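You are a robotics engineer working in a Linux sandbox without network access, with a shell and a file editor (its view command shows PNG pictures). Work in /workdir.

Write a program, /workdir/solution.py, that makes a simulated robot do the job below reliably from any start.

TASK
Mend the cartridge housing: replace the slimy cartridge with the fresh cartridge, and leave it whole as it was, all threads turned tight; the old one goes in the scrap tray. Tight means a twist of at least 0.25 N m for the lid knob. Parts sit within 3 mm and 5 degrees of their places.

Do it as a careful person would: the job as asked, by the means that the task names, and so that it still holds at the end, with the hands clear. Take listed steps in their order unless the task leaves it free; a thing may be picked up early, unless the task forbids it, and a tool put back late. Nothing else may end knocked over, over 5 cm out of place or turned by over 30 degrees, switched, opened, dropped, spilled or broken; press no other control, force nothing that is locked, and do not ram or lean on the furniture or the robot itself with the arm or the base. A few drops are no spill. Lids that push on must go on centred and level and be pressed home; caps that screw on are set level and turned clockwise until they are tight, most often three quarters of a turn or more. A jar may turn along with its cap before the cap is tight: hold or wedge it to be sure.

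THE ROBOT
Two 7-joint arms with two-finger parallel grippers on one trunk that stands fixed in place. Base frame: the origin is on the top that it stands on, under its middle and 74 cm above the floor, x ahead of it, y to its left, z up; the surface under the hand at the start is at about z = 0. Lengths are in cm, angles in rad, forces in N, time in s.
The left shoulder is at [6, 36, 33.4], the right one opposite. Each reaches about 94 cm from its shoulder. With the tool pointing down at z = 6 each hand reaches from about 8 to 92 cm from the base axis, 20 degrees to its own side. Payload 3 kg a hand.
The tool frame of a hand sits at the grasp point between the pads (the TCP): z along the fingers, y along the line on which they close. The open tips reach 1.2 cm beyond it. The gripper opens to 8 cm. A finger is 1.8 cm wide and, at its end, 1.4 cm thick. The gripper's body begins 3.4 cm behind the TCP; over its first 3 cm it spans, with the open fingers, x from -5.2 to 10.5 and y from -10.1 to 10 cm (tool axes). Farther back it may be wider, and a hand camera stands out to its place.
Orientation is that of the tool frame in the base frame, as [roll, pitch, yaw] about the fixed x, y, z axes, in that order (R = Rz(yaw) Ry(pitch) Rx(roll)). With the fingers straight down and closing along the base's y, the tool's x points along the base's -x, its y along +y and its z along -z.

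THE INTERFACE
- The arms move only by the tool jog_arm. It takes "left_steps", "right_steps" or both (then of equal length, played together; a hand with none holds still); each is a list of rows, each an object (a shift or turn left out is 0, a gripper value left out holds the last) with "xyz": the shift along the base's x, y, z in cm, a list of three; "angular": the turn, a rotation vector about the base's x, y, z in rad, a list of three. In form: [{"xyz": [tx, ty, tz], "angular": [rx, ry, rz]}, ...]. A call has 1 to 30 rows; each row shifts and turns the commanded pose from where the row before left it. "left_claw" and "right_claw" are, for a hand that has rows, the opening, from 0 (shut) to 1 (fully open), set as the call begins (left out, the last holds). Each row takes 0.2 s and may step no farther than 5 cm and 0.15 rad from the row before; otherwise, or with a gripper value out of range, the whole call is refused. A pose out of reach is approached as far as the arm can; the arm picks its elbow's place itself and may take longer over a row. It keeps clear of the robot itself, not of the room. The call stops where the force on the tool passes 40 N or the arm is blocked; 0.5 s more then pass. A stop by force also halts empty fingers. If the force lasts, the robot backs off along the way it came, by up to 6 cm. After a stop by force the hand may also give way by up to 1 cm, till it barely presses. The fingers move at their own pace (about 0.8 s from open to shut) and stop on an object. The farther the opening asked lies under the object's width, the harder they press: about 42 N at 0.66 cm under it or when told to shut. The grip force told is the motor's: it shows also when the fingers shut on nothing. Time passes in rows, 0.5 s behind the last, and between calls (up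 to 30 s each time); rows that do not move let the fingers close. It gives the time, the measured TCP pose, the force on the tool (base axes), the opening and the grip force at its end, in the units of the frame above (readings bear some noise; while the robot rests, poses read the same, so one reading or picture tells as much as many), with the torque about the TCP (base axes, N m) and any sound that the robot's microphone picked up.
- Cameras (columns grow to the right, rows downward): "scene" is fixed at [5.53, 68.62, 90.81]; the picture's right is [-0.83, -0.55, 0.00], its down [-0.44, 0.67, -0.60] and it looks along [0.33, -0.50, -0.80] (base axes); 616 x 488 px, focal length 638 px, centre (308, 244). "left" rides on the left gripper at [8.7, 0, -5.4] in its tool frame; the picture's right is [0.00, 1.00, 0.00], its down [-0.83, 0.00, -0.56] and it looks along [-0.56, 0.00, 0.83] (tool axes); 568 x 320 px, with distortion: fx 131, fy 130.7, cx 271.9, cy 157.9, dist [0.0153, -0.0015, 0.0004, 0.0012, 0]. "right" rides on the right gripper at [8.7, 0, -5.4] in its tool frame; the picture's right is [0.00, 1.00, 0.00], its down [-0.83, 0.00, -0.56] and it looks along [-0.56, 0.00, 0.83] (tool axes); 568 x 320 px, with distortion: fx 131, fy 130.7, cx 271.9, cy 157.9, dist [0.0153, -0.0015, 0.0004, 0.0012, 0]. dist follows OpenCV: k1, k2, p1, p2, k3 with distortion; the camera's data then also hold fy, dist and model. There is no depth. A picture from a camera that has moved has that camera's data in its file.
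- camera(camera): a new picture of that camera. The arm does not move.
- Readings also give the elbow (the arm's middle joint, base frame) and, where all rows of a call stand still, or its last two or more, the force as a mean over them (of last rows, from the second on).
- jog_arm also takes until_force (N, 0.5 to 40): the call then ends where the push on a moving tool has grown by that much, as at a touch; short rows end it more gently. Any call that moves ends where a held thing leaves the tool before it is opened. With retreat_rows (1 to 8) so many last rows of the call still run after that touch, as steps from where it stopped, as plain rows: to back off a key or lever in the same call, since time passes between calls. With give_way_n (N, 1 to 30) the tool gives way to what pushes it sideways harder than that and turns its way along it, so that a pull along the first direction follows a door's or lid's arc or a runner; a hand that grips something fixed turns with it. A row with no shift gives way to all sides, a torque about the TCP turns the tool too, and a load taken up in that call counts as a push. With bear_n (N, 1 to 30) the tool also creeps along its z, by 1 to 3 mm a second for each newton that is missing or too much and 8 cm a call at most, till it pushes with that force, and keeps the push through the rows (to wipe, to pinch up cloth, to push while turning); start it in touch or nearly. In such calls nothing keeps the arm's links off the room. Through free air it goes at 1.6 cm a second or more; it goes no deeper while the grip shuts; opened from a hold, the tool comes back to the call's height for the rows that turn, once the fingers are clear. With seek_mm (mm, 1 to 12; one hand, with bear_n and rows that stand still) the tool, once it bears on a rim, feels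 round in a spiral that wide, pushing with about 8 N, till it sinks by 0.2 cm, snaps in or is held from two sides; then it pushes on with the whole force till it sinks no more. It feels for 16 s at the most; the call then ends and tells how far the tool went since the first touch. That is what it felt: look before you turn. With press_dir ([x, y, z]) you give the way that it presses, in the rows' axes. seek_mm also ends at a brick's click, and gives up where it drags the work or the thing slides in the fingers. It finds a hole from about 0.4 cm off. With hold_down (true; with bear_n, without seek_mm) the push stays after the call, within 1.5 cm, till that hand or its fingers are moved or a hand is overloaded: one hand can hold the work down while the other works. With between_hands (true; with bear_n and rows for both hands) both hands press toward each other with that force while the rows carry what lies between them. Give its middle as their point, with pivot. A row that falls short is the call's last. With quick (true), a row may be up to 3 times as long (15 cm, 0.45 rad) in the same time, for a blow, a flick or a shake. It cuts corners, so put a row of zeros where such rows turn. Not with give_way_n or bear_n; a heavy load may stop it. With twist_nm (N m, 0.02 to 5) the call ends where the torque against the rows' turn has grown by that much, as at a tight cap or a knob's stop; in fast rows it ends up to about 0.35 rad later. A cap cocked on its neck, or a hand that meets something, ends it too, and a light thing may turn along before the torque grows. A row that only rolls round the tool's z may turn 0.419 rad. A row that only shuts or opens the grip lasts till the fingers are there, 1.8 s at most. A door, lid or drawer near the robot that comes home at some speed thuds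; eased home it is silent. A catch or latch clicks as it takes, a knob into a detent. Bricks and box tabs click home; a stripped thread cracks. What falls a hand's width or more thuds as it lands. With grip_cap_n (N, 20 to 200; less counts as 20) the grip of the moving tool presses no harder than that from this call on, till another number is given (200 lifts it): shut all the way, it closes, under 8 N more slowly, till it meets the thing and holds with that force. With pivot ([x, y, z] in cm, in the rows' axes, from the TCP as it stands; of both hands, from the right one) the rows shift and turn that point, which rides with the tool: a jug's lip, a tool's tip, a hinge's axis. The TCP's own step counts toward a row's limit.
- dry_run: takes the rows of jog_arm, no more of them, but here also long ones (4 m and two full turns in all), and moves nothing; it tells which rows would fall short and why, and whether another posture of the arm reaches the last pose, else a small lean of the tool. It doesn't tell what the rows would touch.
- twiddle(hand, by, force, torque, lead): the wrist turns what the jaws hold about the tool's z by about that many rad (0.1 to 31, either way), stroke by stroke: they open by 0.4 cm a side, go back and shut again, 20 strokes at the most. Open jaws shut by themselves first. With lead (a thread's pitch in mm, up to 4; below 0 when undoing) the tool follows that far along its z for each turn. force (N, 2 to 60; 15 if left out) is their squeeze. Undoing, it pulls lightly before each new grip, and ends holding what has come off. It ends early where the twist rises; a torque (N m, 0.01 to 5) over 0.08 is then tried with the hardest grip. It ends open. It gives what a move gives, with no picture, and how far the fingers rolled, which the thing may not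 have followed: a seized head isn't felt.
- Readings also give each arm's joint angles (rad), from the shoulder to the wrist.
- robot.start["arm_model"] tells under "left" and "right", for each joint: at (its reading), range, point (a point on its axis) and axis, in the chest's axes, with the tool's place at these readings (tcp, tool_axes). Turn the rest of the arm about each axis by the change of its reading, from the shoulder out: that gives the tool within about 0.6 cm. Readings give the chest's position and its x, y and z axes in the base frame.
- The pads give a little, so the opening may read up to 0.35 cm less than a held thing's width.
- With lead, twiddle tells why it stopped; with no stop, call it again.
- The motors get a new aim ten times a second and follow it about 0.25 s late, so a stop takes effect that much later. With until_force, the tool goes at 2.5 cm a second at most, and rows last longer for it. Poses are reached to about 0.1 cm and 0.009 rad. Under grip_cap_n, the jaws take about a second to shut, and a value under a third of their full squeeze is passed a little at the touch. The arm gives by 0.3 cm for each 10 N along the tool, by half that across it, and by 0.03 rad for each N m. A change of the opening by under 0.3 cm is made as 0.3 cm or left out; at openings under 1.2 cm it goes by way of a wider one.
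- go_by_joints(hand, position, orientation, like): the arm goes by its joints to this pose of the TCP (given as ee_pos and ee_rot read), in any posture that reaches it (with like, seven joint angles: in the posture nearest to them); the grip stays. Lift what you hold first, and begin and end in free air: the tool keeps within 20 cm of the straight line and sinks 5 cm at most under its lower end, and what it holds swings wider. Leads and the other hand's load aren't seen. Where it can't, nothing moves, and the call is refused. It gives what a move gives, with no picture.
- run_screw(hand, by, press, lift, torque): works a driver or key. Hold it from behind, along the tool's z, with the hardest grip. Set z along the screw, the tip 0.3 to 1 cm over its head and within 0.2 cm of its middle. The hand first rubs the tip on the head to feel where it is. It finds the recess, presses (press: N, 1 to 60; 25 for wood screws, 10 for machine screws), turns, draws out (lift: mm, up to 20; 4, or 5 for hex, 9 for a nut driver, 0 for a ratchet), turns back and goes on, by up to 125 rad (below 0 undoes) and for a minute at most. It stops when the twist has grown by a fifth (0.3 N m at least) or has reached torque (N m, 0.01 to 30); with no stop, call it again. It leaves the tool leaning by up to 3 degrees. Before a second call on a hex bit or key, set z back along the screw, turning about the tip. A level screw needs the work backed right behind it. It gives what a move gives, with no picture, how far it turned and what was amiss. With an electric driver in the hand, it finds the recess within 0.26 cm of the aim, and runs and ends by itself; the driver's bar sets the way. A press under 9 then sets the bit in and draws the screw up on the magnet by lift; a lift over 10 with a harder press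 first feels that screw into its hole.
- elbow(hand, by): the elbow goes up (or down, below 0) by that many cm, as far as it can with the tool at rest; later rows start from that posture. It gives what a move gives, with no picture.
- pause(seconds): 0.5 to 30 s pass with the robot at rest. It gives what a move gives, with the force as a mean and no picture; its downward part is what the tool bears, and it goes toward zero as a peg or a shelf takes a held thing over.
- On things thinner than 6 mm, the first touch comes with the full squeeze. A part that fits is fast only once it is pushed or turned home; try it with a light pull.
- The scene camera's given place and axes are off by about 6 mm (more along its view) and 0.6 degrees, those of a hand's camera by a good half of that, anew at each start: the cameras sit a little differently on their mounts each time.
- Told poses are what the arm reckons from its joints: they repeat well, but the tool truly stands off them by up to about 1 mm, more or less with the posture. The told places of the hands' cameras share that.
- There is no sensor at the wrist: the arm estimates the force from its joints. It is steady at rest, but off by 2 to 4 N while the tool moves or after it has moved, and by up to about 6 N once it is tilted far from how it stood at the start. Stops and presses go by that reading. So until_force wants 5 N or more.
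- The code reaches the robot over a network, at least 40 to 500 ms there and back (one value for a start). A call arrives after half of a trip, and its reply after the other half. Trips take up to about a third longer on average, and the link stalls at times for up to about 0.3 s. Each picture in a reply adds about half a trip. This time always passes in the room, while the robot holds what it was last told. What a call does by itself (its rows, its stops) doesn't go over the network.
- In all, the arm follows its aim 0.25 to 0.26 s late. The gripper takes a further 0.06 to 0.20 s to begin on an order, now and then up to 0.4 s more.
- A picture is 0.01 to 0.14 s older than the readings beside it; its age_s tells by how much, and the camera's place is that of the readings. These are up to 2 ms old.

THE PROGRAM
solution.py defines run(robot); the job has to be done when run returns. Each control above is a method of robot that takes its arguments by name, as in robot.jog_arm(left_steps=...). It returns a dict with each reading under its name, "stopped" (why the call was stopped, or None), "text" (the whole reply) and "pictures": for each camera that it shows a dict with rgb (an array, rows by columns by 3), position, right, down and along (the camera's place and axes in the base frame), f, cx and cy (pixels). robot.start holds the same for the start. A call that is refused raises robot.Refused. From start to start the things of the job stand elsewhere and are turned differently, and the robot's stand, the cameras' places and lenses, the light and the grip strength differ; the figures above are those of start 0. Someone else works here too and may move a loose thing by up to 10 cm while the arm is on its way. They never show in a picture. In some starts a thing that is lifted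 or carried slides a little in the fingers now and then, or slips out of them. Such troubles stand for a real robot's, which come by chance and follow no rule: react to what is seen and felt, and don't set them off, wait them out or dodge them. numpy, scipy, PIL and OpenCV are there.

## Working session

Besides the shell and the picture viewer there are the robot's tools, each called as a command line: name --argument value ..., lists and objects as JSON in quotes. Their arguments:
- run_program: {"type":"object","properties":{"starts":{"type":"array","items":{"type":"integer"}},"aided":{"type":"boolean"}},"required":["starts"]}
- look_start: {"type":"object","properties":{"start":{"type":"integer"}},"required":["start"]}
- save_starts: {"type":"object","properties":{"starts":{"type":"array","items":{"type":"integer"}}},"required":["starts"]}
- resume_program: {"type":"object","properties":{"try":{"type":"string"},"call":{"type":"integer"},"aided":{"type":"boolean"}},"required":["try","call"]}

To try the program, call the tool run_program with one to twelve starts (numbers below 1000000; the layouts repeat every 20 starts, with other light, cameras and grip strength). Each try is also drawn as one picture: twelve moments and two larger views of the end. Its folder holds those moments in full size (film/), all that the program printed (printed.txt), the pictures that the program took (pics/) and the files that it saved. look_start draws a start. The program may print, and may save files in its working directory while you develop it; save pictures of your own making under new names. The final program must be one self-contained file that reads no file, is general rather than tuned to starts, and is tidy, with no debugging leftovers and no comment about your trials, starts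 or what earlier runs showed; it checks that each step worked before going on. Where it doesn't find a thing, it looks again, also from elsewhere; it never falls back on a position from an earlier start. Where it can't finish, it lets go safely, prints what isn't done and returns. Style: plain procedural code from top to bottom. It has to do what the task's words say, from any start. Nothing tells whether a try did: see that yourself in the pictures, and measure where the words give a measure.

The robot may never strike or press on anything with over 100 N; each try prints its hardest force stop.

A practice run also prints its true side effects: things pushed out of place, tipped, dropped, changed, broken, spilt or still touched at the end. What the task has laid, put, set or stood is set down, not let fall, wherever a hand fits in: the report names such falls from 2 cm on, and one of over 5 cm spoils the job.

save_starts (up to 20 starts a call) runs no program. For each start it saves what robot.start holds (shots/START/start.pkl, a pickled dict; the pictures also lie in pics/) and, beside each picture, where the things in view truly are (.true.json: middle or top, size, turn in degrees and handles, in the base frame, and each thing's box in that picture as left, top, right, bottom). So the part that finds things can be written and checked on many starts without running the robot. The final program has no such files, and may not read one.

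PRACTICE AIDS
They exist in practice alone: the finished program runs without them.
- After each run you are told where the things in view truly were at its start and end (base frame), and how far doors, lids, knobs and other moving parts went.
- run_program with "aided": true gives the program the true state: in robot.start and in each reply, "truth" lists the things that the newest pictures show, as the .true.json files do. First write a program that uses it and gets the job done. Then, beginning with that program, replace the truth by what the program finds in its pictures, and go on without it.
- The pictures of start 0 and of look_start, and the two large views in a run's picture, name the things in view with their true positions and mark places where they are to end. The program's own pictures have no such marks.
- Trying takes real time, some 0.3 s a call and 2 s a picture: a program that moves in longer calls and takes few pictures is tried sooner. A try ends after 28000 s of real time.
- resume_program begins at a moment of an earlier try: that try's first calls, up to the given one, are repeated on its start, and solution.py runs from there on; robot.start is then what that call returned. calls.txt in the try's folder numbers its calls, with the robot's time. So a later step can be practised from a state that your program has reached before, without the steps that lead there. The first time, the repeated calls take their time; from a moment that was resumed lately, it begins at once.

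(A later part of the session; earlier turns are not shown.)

```bash
cd /workdir; h(){ echo "== $1"; awk -v a=$2 -v b=$3 '$1>=a && $1<=b' runs/034_start$1/log.txt | grep -v -E "snap|best_guess|measure|> (pick|surround)" | awk '/unreachable/{n++; if(n<3)print; next}{if(n>2)print "   ..."n; n=0; print}' | cut -c1-300; }; h 3 650 700 | head -30; h 17 643 690 | head -24; h 5 375 440; h 7 366 440
```

```text
== 3
 651.1   feel_down  left ([24.95, 39.89, 19.72],0.52,0.71) -> True at ([24.94, 39.84, 19.68],0.53,0.72) j56 [0.098, 1.382] gap 7.98 F [0.7, 1.1, 2.3]  
 651.1   lie_of (pic,pic,pic) old cartridge [24.0, 27.5, 0.0] -> ([21.28, 17.74, 4.75],[0.26, 0.96, 0.0],0.74) 
 651.1  study -> [0.26, 0.96, 0.0] foot [21.28, 17.74, 4.75] tilt 90 centre err [-0.17, -0.33, -0.13] true tilt 87
 651.1  > stand_up  old cartridge [0.26, 0.96, 0.0]
 651.1      unreachable ([24.6, 29.86, 26.8],-1.84,-0.60) left hand would fall short: row 3, 4, 5, 6, 7, 8 (row 3: the arm would meet the robot's body; short by 1.1 cm and 0.297 rad; no clear posture reaches the last pose from here; it does with the tool tur
 651.1      unreachable ([24.7, 29.82, 26.8],-2.10,-0.60) left hand would fall short: row 3, 4, 5, 6, 7, 8 (row 3: the arm would meet the robot's body; short by 1.3 cm and 0.401 rad; another posture of the arm reaches the last pose)
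   ...12
 651.1     best_way  left  old cartridge 0.53  -> None 
 666.0    surround -> False at ([28.02, 62.11, 45.03],-0.00,-0.00) j56 [-0.279, 1.478] gap 7.98 F [1.7, 0.5, -0.6]  
 667.6   pick -> False at ([28.02, 62.03, 49.97],-0.00,0.00) j56 [-0.255, 1.593] gap 7.98 F [0.0, 1.6, 0.4]  
 669.4      unreachable ([24.81, 30.0, 26.8],1.04,0.90) right hand would fall short: row 5, 6, 7 (row 5: the arm is stretched; short by 8.0 cm and 0.122 rad; no clear posture reaches the last pose from here)
 669.4      unreachable ([24.75, 29.91, 26.8],1.04,0.75) right hand would fall short: row 5, 6, 7 (row 5: the arm is stretched; short by 5.6 cm and 0.087 rad; no clear posture reaches the last pose from here; it does with the tool turned by [0.454, 0.052, -
   ...4
 669.4     best_way  right  old cartridge -0.00  -> (([28.06, -61.96, 44.96],-0.00,-0.00),([24.65, 29.73, 30.0],4.18,-0.45),([24.65, 29.73, 4.8],4.18,-0.45),([24.65, 29.73, 26.8],4.18,-0.45)) 
 691.4     feel_down  right ([24.65, 29.73, 4.8],4.18,-0.45) -> True at ([24.6, 29.63, 4.73],4.18,-0.45) j56 [-0.03, 1.456] gap 7.07 F [0.3, -1.0, 0.0]  
 692.6    surround -> True at ([24.5, 29.53, 4.78],4.18,-0.45) j56 [-0.028, 1.449] gap 7.1 F [0.1, 0.7, -1.2]  
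 695.5   pick -> True at ([24.53, 29.58, 4.96],4.18,-0.45) j56 [-0.028, 1.461] gap 4.23 F [1.6, 0.1, 1.5]  
 695.5   free_spot right old cartridge -> [50.5, -4.75, 0.0] 
 695.5   > set_down  right old cartridge [50.5, -4.75, 0.0] -1.11
 695.5     unreachable ([49.79, -4.03, 12.84],-0.79,0.92) right hand would fall short: row 2, 3 (row 2: the arm is stretched; short by 8.6 cm and 0.0 rad; another posture of the arm reaches the last pose)
 695.5     unreachable ([49.78, -5.46, 12.84],0.78,0.92) right hand would fall short: row 2, 3 (row 2: the arm is stretched; short by 8.6 cm and 0.0 rad; another posture of the arm reaches the last pose)
   ...20
 695.5    best_way  right  old cartridge 4.18 -> None 
 695.5   set_down -> False at ([24.53, 29.58, 4.96],4.18,-0.45) j56 [-0.028, 1.461] gap 4.23 F [1.6, 0.1, 1.5]  
 695.5   free_spot right old cartridge -> [43.25, -43.5, 0.0] 
 695.5   > set_down  right old cartridge [43.25, -43.5, 0.0] -1.11
 695.5     unreachable ([42.74, -44.37, 12.84],1.04,0.92) right hand would fall short: row 2 (row 2: the arm is stretched; short by 8.6 cm and 0.0 rad; another posture of the arm reaches the last pose)
 695.5     unreachable ([42.53, -44.21, 12.84],0.78,0.92) right hand would fall short: row 2 (row 2: the arm is stretched; short by 8.6 cm and 0.0 rad; another posture of the arm reaches the last pose)
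   ...20
== 17
 643.8   lie_of (pic,pic,pic) old cartridge [30.0, 32.0, 0.0] -> ([33.9, 22.4, 4.82],[-0.31, 0.95, -0.0],0.68) 
 643.8  study -> [-0.31, 0.95, -0.0] foot [33.9, 22.4, 4.82] tilt 90 centre err [0.16, -0.16, -0.2] true tilt 90
 643.8  > stand_up  old cartridge [-0.31, 0.95, -0.0]
 643.8      unreachable ([29.96, 34.44, 26.78],-1.25,-0.75) left hand would fall short: row 4, 5, 6, 7 (row 4: the arm would meet the robot's body; short by 2.4 cm and 0.524 rad; no clear posture reaches the last pose from here; it does with the tool turned by
 643.8      unreachable ([30.1, 34.47, 26.78],-1.52,-0.75) left hand would fall short: row 4, 5, 6, 7 (row 4: the arm would meet the robot's body; short by 2.4 cm and 0.559 rad; another posture of the arm reaches the last pose)
   ...12
 643.8     best_way  left  old cartridge 0.26  -> None 
 659.2    surround -> False at ([27.97, 61.99, 45.06],-0.00,0.00) j56 [-0.36, 1.517] gap 7.99 F [0.4, 0.4, -0.1]  
 660.8   pick -> False at ([28.04, 62.01, 50.03],-0.00,0.00) j56 [-0.335, 1.63] gap 7.99 F [0.3, 0.5, 1.0]  
 662.6      unreachable ([30.1, 34.36, 26.78],1.63,0.60) right hand would fall short: row 5, 6, 7 (row 5: the arm is stretched; short by 8.6 cm and 0.157 rad; no clear posture reaches the last pose from here)
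 662.6      unreachable ([30.11, 34.26, 26.78],1.63,0.45) right hand would fall short: row 5, 6, 7 (row 5: the arm is stretched; short by 5.5 cm and 0.105 rad; no clear posture reaches the last pose from here; it does with the tool turned by [0.524, 0.035, 0
   ...6
 662.6     best_way  right  old cartridge -0.01  -> (([27.99, -62.02, 45.04],-0.01,0.01),([30.01, 34.12, 30.0],2.15,0.30),([30.01, 34.12, 4.78],2.15,0.30),([30.01, 34.12, 26.78],2.15,0.30)) 
 682.7      move  right (([30.01, 34.12, 4.78],2.15,0.30)) 1.00 -> False at ([29.99, 34.02, 6.45],2.15,0.30) j56 [-0.918, 1.433] gap 7.19 F [0.4, 1.0, 0.6] stopped in row 26 (right hand): the force on the tool changed by as much as was asked; the commanded pose now  
 684.3     feel_down  right ([30.01, 34.12, 4.78],2.15,0.30) -> True at ([29.95, 34.06, 4.83],2.14,0.30) j56 [-0.923, 1.412] gap 7.19 F [0.5, 1.1, -0.1]  
 685.5    surround -> True at ([30.09, 34.0, 4.8],2.14,0.30) j56 [-0.918, 1.421] gap 7.19 F [0.5, 1.1, -0.6]  
 689.1   pick -> True at ([30.11, 34.09, 4.96],2.14,0.30) j56 [-0.92, 1.408] gap 4.22 F [0.1, 1.2, 2.8]  
 689.1   free_spot right old cartridge -> [44.25, -29.0, 0.0] 
 689.1   > set_down  right old cartridge [44.25, -29.0, 0.0] 1.28
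 689.1     unreachable ([42.29, -25.96, 12.45],2.14,-0.60) right hand would fall short: row 1 (row 1: the arm is stretched; short by 2.3 cm and 0.0 rad; another posture of the arm reaches the last pose)
 689.1     unreachable ([41.57, -26.57, 12.45],2.41,-0.60) right hand would fall short: row 1 (row 1: the arm is stretched; short by 2.3 cm and 0.0 rad; another posture of the arm reaches the last pose)
   ...20
 689.1    best_way  right  old cartridge 2.14 -> None 
== 5
 376.4   feel_down  left ([36.97, 1.88, 19.72],-1.31,0.71) -> True at ([36.99, 1.91, 19.66],-1.31,0.71) j56 [-0.023, 1.478] gap 8.0 F [-1.4, 0.4, 2.3]  
 376.4   lie_of (pic,pic,pic) old cartridge [25.25, 6.0, 0.0] -> ([27.64, 14.74, 8.0],[-0.23, -0.91, -0.34],0.60) 
 376.4  study -> [-0.23, -0.91, -0.34] foot [27.64, 14.74, 8.0] tilt 110 centre err [0.29, -0.27, -0.2] true tilt 115
 376.4  > stand_up  old cartridge [-0.23, -0.91, -0.34]
 376.4     best_way  left  old cartridge -1.31  -> (([36.99, 1.91, 30.0],-1.31,0.71),([24.57, 3.18, 30.0],-2.08,0.75),([24.57, 3.18, 3.92],-2.08,0.75),([24.57, 3.18, 25.92],-2.08,0.75)) 
 398.1      move  left (([24.57, 3.18, 3.92],-2.08,0.75)) 1.00 -> False at ([24.56, 3.19, 13.6],-2.08,0.75) j56 [-0.421, 1.105] gap 7.2 F [1.4, 0.4, -0.2] stopped in row 18 (left hand): the force on the tool changed by as much as was asked; the commanded pose now l 
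 399.1      move  left (([24.57, 3.18, 3.92],-2.08,0.75)) 1.00 -> False at ([24.56, 3.19, 13.55],-2.08,0.75) j56 [-0.419, 1.101] gap 7.2 F [0.6, 1.0, 0.1] stopped in row 1 (left hand): the force on the tool changed by as much as was asked; the commanded pose now li 
 399.1     feel_down  left ([24.57, 3.18, 3.92],-2.08,0.75) -> False at ([24.56, 3.19, 13.55],-2.08,0.75) j56 [-0.419, 1.101] gap 7.2 F [0.6, 1.0, 0.1] stopped in row 1 (left hand): the force on the tool changed by as much as was asked; the commanded pose now li 
 399.1    surround -> False at ([24.56, 3.19, 13.55],-2.08,0.75) j56 [-0.419, 1.101] gap 7.2 F [0.6, 1.0, 0.1] stopped in row 1 (left hand): the force on the tool changed by as much as was asked; the commanded pose now li 
 400.7   pick -> False at ([24.27, 2.71, 18.59],-2.08,0.75) j56 [-0.476, 1.258] gap 7.2 F [1.0, 0.0, -0.7]  
 406.9      ELBOW {'hand': 'left', 'by': 30} [-12.5, 61.31, 42.5] ([28.03, 61.97, 44.87],-0.00,-0.00)
 408.4     best_way  right  old cartridge -0.00  -> (([28.03, -61.91, 45.15],-0.00,-0.00),([24.57, 3.18, 23.5],4.20,0.75),([24.57, 3.18, 3.92],4.20,0.75),([24.57, 3.18, 25.92],4.20,0.75)) 
 423.5      move  right (([24.57, 3.18, 3.92],4.20,0.75)) 1.00 -> False at ([24.48, 3.3, 13.2],4.20,0.75) j56 [-2.676, 0.353] gap 7.2 F [0.1, 0.5, -1.3] stopped in row 12 (right hand): the force on the tool changed by as much as was asked; the commanded pose now  
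 424.5      move  right (([24.57, 3.18, 3.92],4.20,0.75)) 1.00 -> False at ([24.45, 3.25, 13.2],4.20,0.74) j56 [-2.667, 0.347] gap 7.2 F [0.0, 1.0, 2.8] stopped in row 1 (right hand): the force on the tool changed by as much as was asked; the commanded pose now l 
 424.5     feel_down  right ([24.57, 3.18, 3.92],4.20,0.75) -> False at ([24.45, 3.25, 13.2],4.20,0.74) j56 [-2.667, 0.347] gap 7.2 F [0.0, 1.0, 2.8] stopped in row 1 (right hand): the force on the tool changed by as much as was asked; the commanded pose now l 
 424.5    surround -> False at ([24.45, 3.25, 13.2],4.20,0.74) j56 [-2.667, 0.347] gap 7.2 F [0.0, 1.0, 2.8] stopped in row 1 (right hand): the force on the tool changed by as much as was asked; the commanded pose now l 
 426.1   pick -> False at ([24.32, 2.76, 18.19],4.20,0.75) j56 [-2.513, 0.237] gap 7.2 F [1.2, -1.6, -1.8]  
 426.1  stand_up -> None 
 426.1  > find  old cartridge None
 436.1    ELBOW {'hand': 'right', 'by': 30} [-16.29, -50.38, 52.41] ([27.81, -62.01, 44.9],0.00,0.01)
 438.2   best_way  left  None 0.01 -> (([28.04, 61.92, 44.87],0.01,-0.01),([30.67, 14.74, 30.0],0.00,0.71),([30.67, 14.74, 29.72],0.00,0.71)) 
== 7
 367.2   feel_down  left ([29.96, 8.04, 19.72],-0.79,0.71) -> True at ([29.91, 8.01, 19.72],-0.79,0.72) j56 [-0.049, 1.459] gap 7.97 F [-1.2, -1.2, 1.0]  
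 367.2   lie_of (pic,pic,pic) old cartridge [17.75, 5.75, 0.0] -> ([26.29, 1.4, 5.47],[-0.88, 0.47, -0.07],0.77) 
 367.2  study -> [-0.88, 0.47, -0.07] foot [26.29, 1.4, 5.47] tilt 94 centre err [0.28, -0.38, 0.44] true tilt 90
 367.2  > stand_up  old cartridge [-0.88, 0.47, -0.07]
 367.2      unreachable ([15.35, 7.29, 26.63],-0.75,-0.45) left hand would fall short: row 3, 4, 5 (row 3: joint 2, 4 at its end (1 is at the shoulder); short by 1.7 cm and 0.14 rad; another posture of the arm reaches the last pose)
 367.2      unreachable ([15.3, 7.23, 26.63],-0.49,-0.45) left hand would fall short: row 4, 5, 6 (row 4: joint 2, 4 at its end (1 is at the shoulder); short by 0.8 cm and 0.07 rad; another posture of the arm reaches the last pose)
   ...7
 367.2     best_way  left  old cartridge -0.79  -> (([29.91, 8.01, 20.97],-0.79,0.72),([15.17, 7.17, 20.97],-0.23,-0.60),([15.17, 7.17, 4.63],-0.23,-0.60),([15.17, 7.17, 26.63],-0.23,-0.60)) 
 387.4      ELBOW {'hand': 'left', 'by': 30} [-24.59, 47.1, 30.4] ([15.27, 7.22, 21.03],-0.23,-0.60)
 395.3      move  left (([15.17, 7.17, 4.63],-0.23,-0.60)) 1.00 -> False at ([15.13, 7.15, 8.87],-0.23,-0.60) j56 [1.705, 0.787] gap 7.07 F [2.9, -2.1, 1.3] stopped in row 14 (left hand): the force on the tool changed by as much as was asked; the commanded pose now l 
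 397.6      move  left (([15.17, 7.17, 4.63],-0.23,-0.60)) 1.00 -> False at ([15.14, 7.23, 6.7],-0.23,-0.60) j56 [1.761, 0.761] gap 7.07 F [3.0, 1.3, 0.5] stopped in row 4 (left hand): the force on the tool changed by as much as was asked; the commanded pose now li 
 399.3      move  left (([15.17, 7.17, 4.63],-0.23,-0.60)) 1.00 -> False at ([15.09, 7.16, 6.02],-0.23,-0.60) j56 [1.772, 0.756] gap 7.22 F [1.6, 2.0, 1.3] stopped in row 3 (left hand): the force on the tool changed by as much as was asked; the commanded pose now li 
 401.1      move  left (([15.17, 7.17, 4.63],-0.23,-0.60)) 1.00 -> False at ([15.25, 7.24, 5.18],-0.23,-0.61) j56 [1.817, 0.731] gap 7.22 F [2.9, 1.1, 0.7] stopped in row 3 (left hand): the force on the tool changed by as much as was asked; the commanded pose now li 
 401.1     feel_down  left ([15.17, 7.17, 4.63],-0.23,-0.60) -> False at ([15.25, 7.24, 5.18],-0.23,-0.61) j56 [1.817, 0.731] gap 7.22 F [2.9, 1.1, 0.7] stopped in row 3 (left hand): the force on the tool changed by as much as was asked; the commanded pose now li 
 401.1    surround -> False at ([15.25, 7.24, 5.18],-0.23,-0.61) j56 [1.817, 0.731] gap 7.22 F [2.9, 1.1, 0.7] stopped in row 3 (left hand): the force on the tool changed by as much as was asked; the commanded pose now li 
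 406.1      ELBOW {'hand': 'left', 'by': 30} [-24.4, 47.91, 32.8] ([15.82, 11.47, 31.3],-0.21,-0.56)
 407.6     move  left (([14.8, 7.37, 30.0],-0.23,-0.61),([28.0, 62.0, 45.0],0.00,0.00)) -> False at ([15.82, 11.47, 31.29],-0.21,-0.56) j56 [0.787, 1.285] gap 8.01 F [0.6, 0.4, 1.3]  
 409.6      ELBOW {'hand': 'left', 'by': 30} [-23.01, 48.92, 41.1] ([15.84, 11.52, 39.98],-0.21,-0.55)
 415.8      unreachable ([14.93, 7.42, 26.63],2.65,1.05) right hand would fall short: row 6, 7, 8 (row 6: the arm would meet the robot's body; short by 12.4 cm and 0.471 rad; another posture of the arm reaches the last pose)
 415.8      unreachable ([15.02, 7.37, 26.63],2.65,0.90) right hand would fall short: row 6, 7, 8 (row 6: the arm would meet the robot's body; short by 9.8 cm and 0.367 rad; another posture of the arm reaches the last pose)
 415.8     best_way  right  old cartridge 0.01  -> (([28.08, -61.88, 44.93],0.01,0.00),([15.35, 7.29, 20.97],2.39,0.45),([15.35, 7.29, 4.63],2.39,0.45),([15.35, 7.29, 26.63],2.39,0.45)) 
 429.4      move  right (([15.35, 7.29, 4.63],2.39,0.45)) 1.00 -> False at ([15.31, 7.32, 10.75],2.39,0.45) j56 [-0.766, 1.002] gap 7.12 F [-2.8, 1.0, 1.9] stopped in row 12 (right hand): the force on the tool changed by as much as was asked; the commanded pose now  
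 430.9      move  right (([15.35, 7.29, 4.63],2.39,0.45)) 1.00 -> False at ([15.31, 7.37, 10.68],2.39,0.45) j56 [-0.766, 1.005] gap 7.14 F [-2.7, -0.4, 2.1] stopped in row 2 (right hand): the force on the tool changed by as much as was asked; the commanded pose now l 
 430.9     feel_down  right ([15.35, 7.29, 4.63],2.39,0.45) -> False at ([15.31, 7.37, 10.68],2.39,0.45) j56 [-0.766, 1.005] gap 7.14 F [-2.7, -0.4, 2.1] stopped in row 2 (right hand): the force on the tool changed by as much as was asked; the commanded pose now l 
 430.9    surround -> False at ([15.31, 7.37, 10.68],2.39,0.45) j56 [-0.766, 1.005] gap 7.14 F [-2.7, -0.4, 2.1] stopped in row 2 (right hand): the force on the tool changed by as much as was asked; the commanded pose now l 
 432.8   pick -> False at ([15.15, 7.53, 15.72],2.39,0.45) j56 [-0.62, 1.038] gap 7.11 F [-2.4, 1.3, -0.7]  
 432.8  stand_up -> None 
 432.8  > find  old cartridge None
 439.5   best_way  left  None 0.00 -> (([28.01, 62.02, 44.98],0.00,-0.00),([29.21, 0.61, 30.0],-0.26,0.71),([29.21, 0.61, 29.72],-0.26,0.71)) 
```

```bash
cd /workdir; wc -l dev/main.py dev/wrap.py; sed -n 1,330p dev/main.py
```

```text
  907 dev/main.py
   99 dev/wrap.py
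 1006 total
"""Swap the cartridge of the housing.

Knob and lid are set aside, the slimy cartridge goes into the tray and the fresh one
into the tank, then the lid is seated and the knob turned tight. Lengths are in cm.
A hand's pose is (place, yaw, lean): the hand leans back towards the heading of its yaw.
"""
import cv2
import numpy as np
from scipy.optimize import differential_evolution
from scipy.spatial.transform import Rotation

SHOULDER = {'left': np.array([6.0, 36.0]), 'right': np.array([6.0, -36.0])}
PARK = {'left': np.array([28.0, 62.0, 45.0]), 'right': np.array([28.0, -62.0, 45.0])}
MIDDLE_YAW = {'left': -0.8, 'right': 0.8}  # middle of the wrist's range, from the arm's bearing
MIRROR = {'left': 1, 'right': -1}  # the sense in which the last joint turns the hand
CAMERA_IN_TOOL = np.array([8.7, 0.0, -5.4])
SHOULDER_HEIGHT, UPPER_ARM, LOWER_ARM = 33.4, 32.7, 39.3
LEAN = 0.715  # the camera looks down, and the palm clears the tank's rod
SWING = (-0.6, 0.92)  # the leans at which a hand can set a part on the table
FAR_LIMIT = 72.0  # the hands stay in front of the wall
ROD_TOP = 19.7
TRAY_FLOOR = 0.4
THREAD = 0.5  # the knob's travel on its rod
UP = np.array([0.0, 0.0, 1.0])
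STILL = {'xyz': [0.0, 0.0, 0.0]}

# Heights count from a part's foot. seat: the foot's height in the housing. edge: radius and height
# of the rim that is measured. face: height of the coloured top, and a ring on it and one around it.
# leans: those of a hand on the upright part. shape: the profile, as radii and heights.
# pleats: the stretch of the profile that lacks the part's colour. squeeze: the grip that it bears, in N.
CARTRIDGE = dict(radius=4.8, height=12.5, seat=2.0, edge=(4.76, 10.5), face=(10.5, 2.6, 4.4, 5.3, 6.5),
                 grip=12.15, squeeze=20, leans=(LEAN,), pleats=1,
                 shape=((4.75, 0), (4.75, 0.7), (4.75, 9.8), (4.75, 10.5), (2.15, 10.5), (2.15, 12.5)))
PARTS = {
    'knob': dict(radius=2.6, height=2.8, seat=18.5, edge=(2.36, 2.8), face=(2.5, 0.0, 2.1, 3.0, 4.5),
                 grip=2.0, squeeze=200, leans=(0.0, 0.4, 0.8, -0.45),
                 shape=((1.4, 0), (1.4, 1.2), (2.3, 1.2), (2.3, 2.7))),
    'lid': dict(radius=6.8, height=5.8, seat=12.7, edge=(2.08, 5.8), face=(2.0, 3.2, 6.0, 7.6, 9.2),
                grip=4.9, squeeze=200, leans=(0.0, 0.45),
                shape=((5.5, 0), (5.5, 0.8), (6.8, 0.8), (6.8, 1.35), (5.8, 1.35), (2.15, 3.6), (2.15, 5.8))),
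    'old cartridge': CARTRIDGE,
    'fresh cartridge': CARTRIDGE,
    'tank': dict(radius=7.2, height=13.5, seat=0.0, edge=(6.03, 13.5), face=(13.5, 5.0, 6.7, 7.5, 9.0)),
    'tray': dict(radius=10.5, height=3.0, seat=0.0, face=(3.0, 6.0, 7.8, 11.0, 13.0)),
}
# Ranges of (red - green) / sum, (green - blue) / sum and brightness, all against the bare table.
COLOURS = {
    'knob': ((0.15, -0.06, 0.2), (1.0, 0.06, 2.0)),
    'lid': ((-0.03, -0.04, 0.0), (0.03, 0.03, 0.64)),
    'old cartridge': ((-0.15, -0.05, 0.3), (-0.02, 0.07, 1.3)),
    'fresh cartridge': ((-0.3, -0.4, 0.3), (-0.035, -0.075, 2.0)),
    'tank': ((0.005, 0.022, 0.2), (0.06, 0.125, 1.5)),
    'tray': ((0.035, 0.115, 0.4), (0.15, 0.4, 2.0)),
    'table': ((-0.02, -0.02, 0.62), (0.016, 0.018, 1.35)),
}
# The mix of red, green and blue that falls most from a part's top to what lies beyond its edge.
CONTRAST = {'knob': (1, -1, 0), 'lid': (1, 1, 1), 'old cartridge': (-1, 1, 0),
            'fresh cartridge': (-1, 0, 1), 'tank': (1, 1, 1)}

CELL = 0.25
GRID = np.stack(np.meshgrid(np.arange(0.0, 76.0, CELL), np.arange(-66.0, 66.0, CELL), indexing='ij'), -1)
TURN = np.arange(72) * np.pi / 36
HAND = np.array(
    [(x, y, z) for x, wide, z in ((-0.9, 5, 1.2), (0.9, 5, 1.2), (0, 7, -2)) for y in (-wide, wide)]
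    + [(x, y, z) for x, z in ((-3, -4.3), (3, -4.3), (-4, -7), (4, -7)) for y in (-10, -6, -2, 2, 6, 10)]
    + [(x, y, z) for x, z in ((-5.2, -4.5), (-5.2, -8), (6.5, -4.5), (10, -5.4), (10.5, -8)) for y in (-3, 3)]
    + [(6.5 * np.cos(a), 6.5 * np.sin(a), z) for a in TURN[::9] for z in (-12, -17, -22, -28)])
FOREARM = np.array([(x, y, -5.5) for x in (0, -10, -20) for y in (-8, 0, 8)])  # its underside, from the wrist

readings = {}  # the robot's newest readings
where = {}  # the place of each thing's foot
mounted = []  # the parts in the housing, from the bottom up
lobe = {}  # the heading of one of the knob's six lobes
camera_shift = {}  # each hand camera's error, in its tool frame
room = {}  # the table's clutter
barred = []  # poses that a hand did not get to


class Stuck(Exception):
    pass


# Geometry

def at(xy, z):
    return np.array([xy[0], xy[1], z], float)


def apart(a, b):
    return np.linalg.norm(np.asarray(a)[..., :2] - np.asarray(b)[..., :2], axis=-1)


def heading(yaw):
    return np.array([np.cos(yaw), np.sin(yaw), 0.0])


def axis(toward, tilt):
    return heading(toward) * np.sin(tilt) + UP * np.cos(tilt)


def other(hand):
    return 'left' if hand == 'right' else 'right'


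def bearing(hand, place):
    return np.arctan2(place[1] - SHOULDER[hand][1], place[0] - SHOULDER[hand][0])


def attitude(yaw, lean):
    return Rotation.from_euler('ZY', [yaw, lean + np.pi])


def plane(z):
    return np.dstack([GRID, np.full(GRID.shape[:2], z)])


def circles(middle, radii):
    return middle + np.multiply.outer(radii, np.stack([np.cos(TURN), np.sin(TURN), 0 * TURN], -1))


def off_line(points, a, b):
    """The level distance of points from the stretch between a and b."""
    span = b[:2] - a[:2]
    share = np.clip((points[..., :2] - a[:2]) @ span / (span @ span + 1e-9), 0, 1)
    return apart(points, a[:2] + share[..., None] * span)


def obstacles(but=None):
    """Everything on the table as upright cylinders: rows of x, y, radius, top."""
    rows = [(*foot[:2], PARTS[kind]['radius'], foot[2] + PARTS[kind]['height'])
            for kind, foot in where.items() if kind != but]
    if 'tank' in where:
        rows += [(*where['tank'][:2], 0.6, ROD_TOP), (*where['tank'][:2], 11.5, 6.0)]
    if 'clutter' not in room:
        return np.array([(35.0, 0.0, 100.0, 30.0)])
    tops = room['clutter'][::8, ::8]
    return np.vstack([rows, np.column_stack([GRID[::8, ::8][tops > 0], np.ones((tops > 0).sum()), tops[tops > 0]])])


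def tallest(a, b, reach, but=None):
    """The top of the tallest thing within reach of the stretch between a and b."""
    things = obstacles(but)
    return things[off_line(things, a, b) < things[:, 2] + reach, 3].max(initial=0.0)


def arm(hand, target):
    """The elbow at its highest, the wrist and the forearm's attitude for a pose of the hand."""
    shoulder, back = at(SHOULDER[hand], SHOULDER_HEIGHT), attitude(*target[1:]).apply(-UP)
    wrist = flange = target[0] + 20.7 * back
    for _ in range(3):
        reach, way = np.linalg.norm(wrist - shoulder), bearing(hand, wrist)
        rise = np.arcsin((wrist - shoulder)[2] / reach)
        rise += np.arccos(np.clip((UPPER_ARM ** 2 + reach ** 2 - LOWER_ARM ** 2) / (2 * UPPER_ARM * reach), -1, 1))
        elbow = shoulder + UPPER_ARM * (heading(way) * np.cos(rise) + UP * np.sin(rise))
        forearm = Rotation.from_euler('ZY', [way, np.arctan2((elbow - wrist)[2], apart(elbow, wrist)) + 0.21])
        across = np.cross(back, np.cross(back, forearm.apply([1, 0, 0])))
        wrist = flange + 8.8 * across / np.linalg.norm(across)
    return elbow, wrist, forearm


def strain(hand, target):
    """Grows as the hand comes in line with the forearm, or its roll nears the end of its range."""
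    place, yaw, lean = target
    bend = -arm(hand, target)[2].apply(UP) @ attitude(yaw, lean).apply(UP)
    return 25 * max(0.6 - bend, 0) + max(abs(yaw - bearing(hand, place) - MIDDLE_YAW[hand]) - 1.5, 0)


def crowding(hand, target, but):
    """How badly the arm at this pose crowds the things on the table, the other arm's base and the wall."""
    _, wrist, forearm = arm(hand, target)
    points = np.vstack([target[0] + attitude(*target[1:]).apply(HAND), wrist + forearm.apply(FOREARM)])
    if points[:, 2].min() < 0.2:
        return np.inf
    things = np.vstack([obstacles(but), (*SHOULDER[other(hand)], 12.0, 50.0)])
    gaps = np.dstack([apart(points[:, None], things) - things[:, 2], points[:, None, 2] - things[:, 3]])
    gap = (np.linalg.norm(np.maximum(gaps, 0), axis=2) + 2 * np.minimum(gaps.max(2), 0)).min(1)
    return (np.maximum(3.0 - gap, 0) ** 2).sum() / 4 + 10 * np.maximum(points[:, 0] - FAR_LIMIT, 0).sum()


def awkwardness(hand, places):
    """Grows where places on the table lie far from a hand's shoulder or behind the housing."""
    reach = apart(places, SHOULDER[hand]) + 0.01
    wrist = places[..., :2] + (SHOULDER[hand] - places[..., :2]) * (10 / reach)[..., None]
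    return 0.2 * reach + 2 * np.maximum(reach - 68, 0) + 2 * np.maximum(18 - apart(wrist, where['tank']), 0)


def on_housing(foot):
    return apart(foot, where['tank']) < 3.0


def hand_for(place):
    return 'right' if on_housing(place) else min(SHOULDER, key=lambda hand: awkwardness(hand, place))


# Moving

def pose(hand):
    place = np.array(readings[hand + '_ee_pos'], float)
    axes = Rotation.from_euler('xyz', readings[hand + '_ee_rot']).as_matrix()
    yaw = np.arctan2(-axes[0, 1], axes[1, 1])
    lean = np.arctan2(-axes[:, 2] @ heading(yaw), -axes[2, 2])
    wound = bearing(hand, place) + MIRROR[hand] * readings[hand + '_joint angles'][6]
    return place, yaw + 2 * np.pi * np.round((wound - yaw) / (2 * np.pi)), lean


def rows_through(hand, way, step, turn):
    """Rows that lead from the hand's pose through the poses of a way, with a halt at each."""
    place, yaw, lean = pose(hand)
    before = Rotation.from_euler('xyz', readings[hand + '_ee_rot'])
    rows = []
    for to_place, to_yaw, to_lean in way:
        count = int(max(np.linalg.norm(to_place - place) / step, np.hypot(to_yaw - yaw, to_lean - lean) / turn)) + 1
        for share in np.arange(1, count + 1) / count:
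            after = attitude(yaw + share * (to_yaw - yaw), lean + share * (to_lean - lean))
            rows.append({'xyz': ((to_place - place) / count).tolist(),
                         'angular': (after * before.inv()).as_rotvec().tolist()})
            before = after
        rows.append(STILL)
        place, yaw, lean = to_place, to_yaw, to_lean
    return rows


def move(robot, hand, way, step=3.5, **options):
    """Go through the poses of a way. True if the hand got to the last."""
    rows = rows_through(hand, way, step, 0.11) + [STILL]
    for first in range(0, len(rows), 30):
        readings.update(robot.jog_arm(**{hand + '_steps': rows[first:first + 30]}, **options))
        if readings['stopped']:
            return False
    if readings[hand + '_elbow'][2] < arm(hand, pose(hand))[0][2] - 3.0:
        readings.update(robot.elbow(hand=hand, by=30))
    place, yaw, lean = pose(hand)
    return np.linalg.norm(place - way[-1][0]) < 0.8 and np.hypot(yaw - way[-1][1], lean - way[-1][2]) < 0.06


def in_reach(robot, hand, way):
    rows = [row for row in rows_through(hand, way, 30.0, 0.6) if row is not STILL]
    return 'every row is in reach' in robot.dry_run(**{hand + '_steps': rows})['text']


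def feel_down(robot, hand, target, step=1.0):
    """Sink to a pose, stopping at a touch. True if nothing was in the way."""
    for _ in range(4):
        before = pose(hand)[0][2]
        if move(robot, hand, [target], step, until_force=8):
            return True
        if before - pose(hand)[0][2] < 0.3 or 'left the tool' in (readings['stopped'] or ''):
            break
    return False


def jaws(robot, hand, opening):
    readings.update(robot.jog_arm(**{hand + '_steps': [STILL] * 6, hand + '_claw': opening / 8.0}))


def holds(hand):
    return 2.0 < readings[hand + '_finger_gap'] < 5.4 and readings[hand + '_grip_force'] > 5


def raised(target, z):
    return at(target[0], max(target[0][2], z)), target[1], target[2]


def way_over(start, target):
    """The way of an empty hand up, across and to above the target."""
    z = max(tallest(start[0], target[0], 13.0) + 3.0, 17.0)
    return [raised(start, z), raised(target, z)]


def yaws(hand, place, first=0.0, step=np.pi / 12):
    """The yaws first + n * step that the wrist allows at a place."""
    every = first + step * np.arange(-60, 61)
    return every[np.abs(every - bearing(hand, place) - MIDDLE_YAW[hand]) < 2.6]


def best_way(robot, hand, targets, way_to, but, liked_yaw, drawback=lambda yaw, lean: 0.0):
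    """The way to that of the targets which leaves most room and is in reach, or None."""
    def cost(target):
        place, yaw, lean = target
        failures = sum(np.linalg.norm(place - bad[0]) < 2.0 and np.hypot(yaw - bad[1], lean - bad[2]) < 0.4
                       for bad in barred)
        return (crowding(hand, target, but) + strain(hand, target) + drawback(yaw, lean) + 20 * failures
                + 0.5 * abs(yaw - liked_yaw) + 2 * abs(lean) + 0.2 * place[2])

    costs = np.array([cost(target) for target in targets])
    for index in np.argsort(costs)[:60]:
        way = way_to(targets[index])
        if costs[index] < np.inf and in_reach(robot, hand, way):
            return way
    return None


def park(robot, hand):
    if np.linalg.norm(pose(hand)[0] - PARK[hand]) < 2.0:
        return
    target = (PARK[hand], 0.0, 0.0)
    if not move(robot, hand, way_over(pose(hand), target), **{hand + '_claw': 1.0}):
        move(robot, hand, [raised(pose(hand), 40.0)])
        readings.update(robot.go_by_joints(hand=hand, position=PARK[hand].tolist(), orientation=[np.pi, 0.0, np.pi],
                                           like=robot.start[hand + '_joint angles']))
    if np.linalg.norm(pose(hand)[0] - PARK[hand]) > 5.0:
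        raise Stuck('the %s hand cannot get out of the way' % hand)


def go(robot, hand, targets, liked_yaw=None):
    """Take the empty hand to the best of some poses, the other hand parked."""
    park(robot, other(hand))
    for _ in range(3):
        start = pose(hand)
        way = best_way(robot, hand, targets, lambda target: way_over(start, target) + [target], None,
                       start[1] if liked_yaw is None else liked_yaw)
        if way and move(robot, hand, way[:-1], **{hand + '_claw': 1.0}):
            if way[-1][0][2] < pose(hand)[0][2] - 0.3:
                feel_down(robot, hand, way[-1])
            return
        park(robot, hand)
    raise Stuck('a place to look from is out of reach')


# Reading pictures

def project(picture, points):
    rays = points - picture['position']
    depth = np.maximum(rays @ picture['along'], 1e-3)
    x, y = rays @ picture['right'] / depth, rays @ picture['down'] / depth
    k1, k2, p1, p2, k3 = picture['dist']
    r2 = np.minimum(x * x + y * y, 9.0)
    gain = 1 + r2 * (k1 + r2 * (k2 + r2 * k3))
    u = picture['f'] * (x * gain + 2 * p1 * x * y + p2 * (r2 + 2 * x * x)) + picture['cx']
    v = picture['fy'] * (y * gain + p1 * (r2 + 2 * y * y) + 2 * p2 * x * y) + picture['cy']
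```

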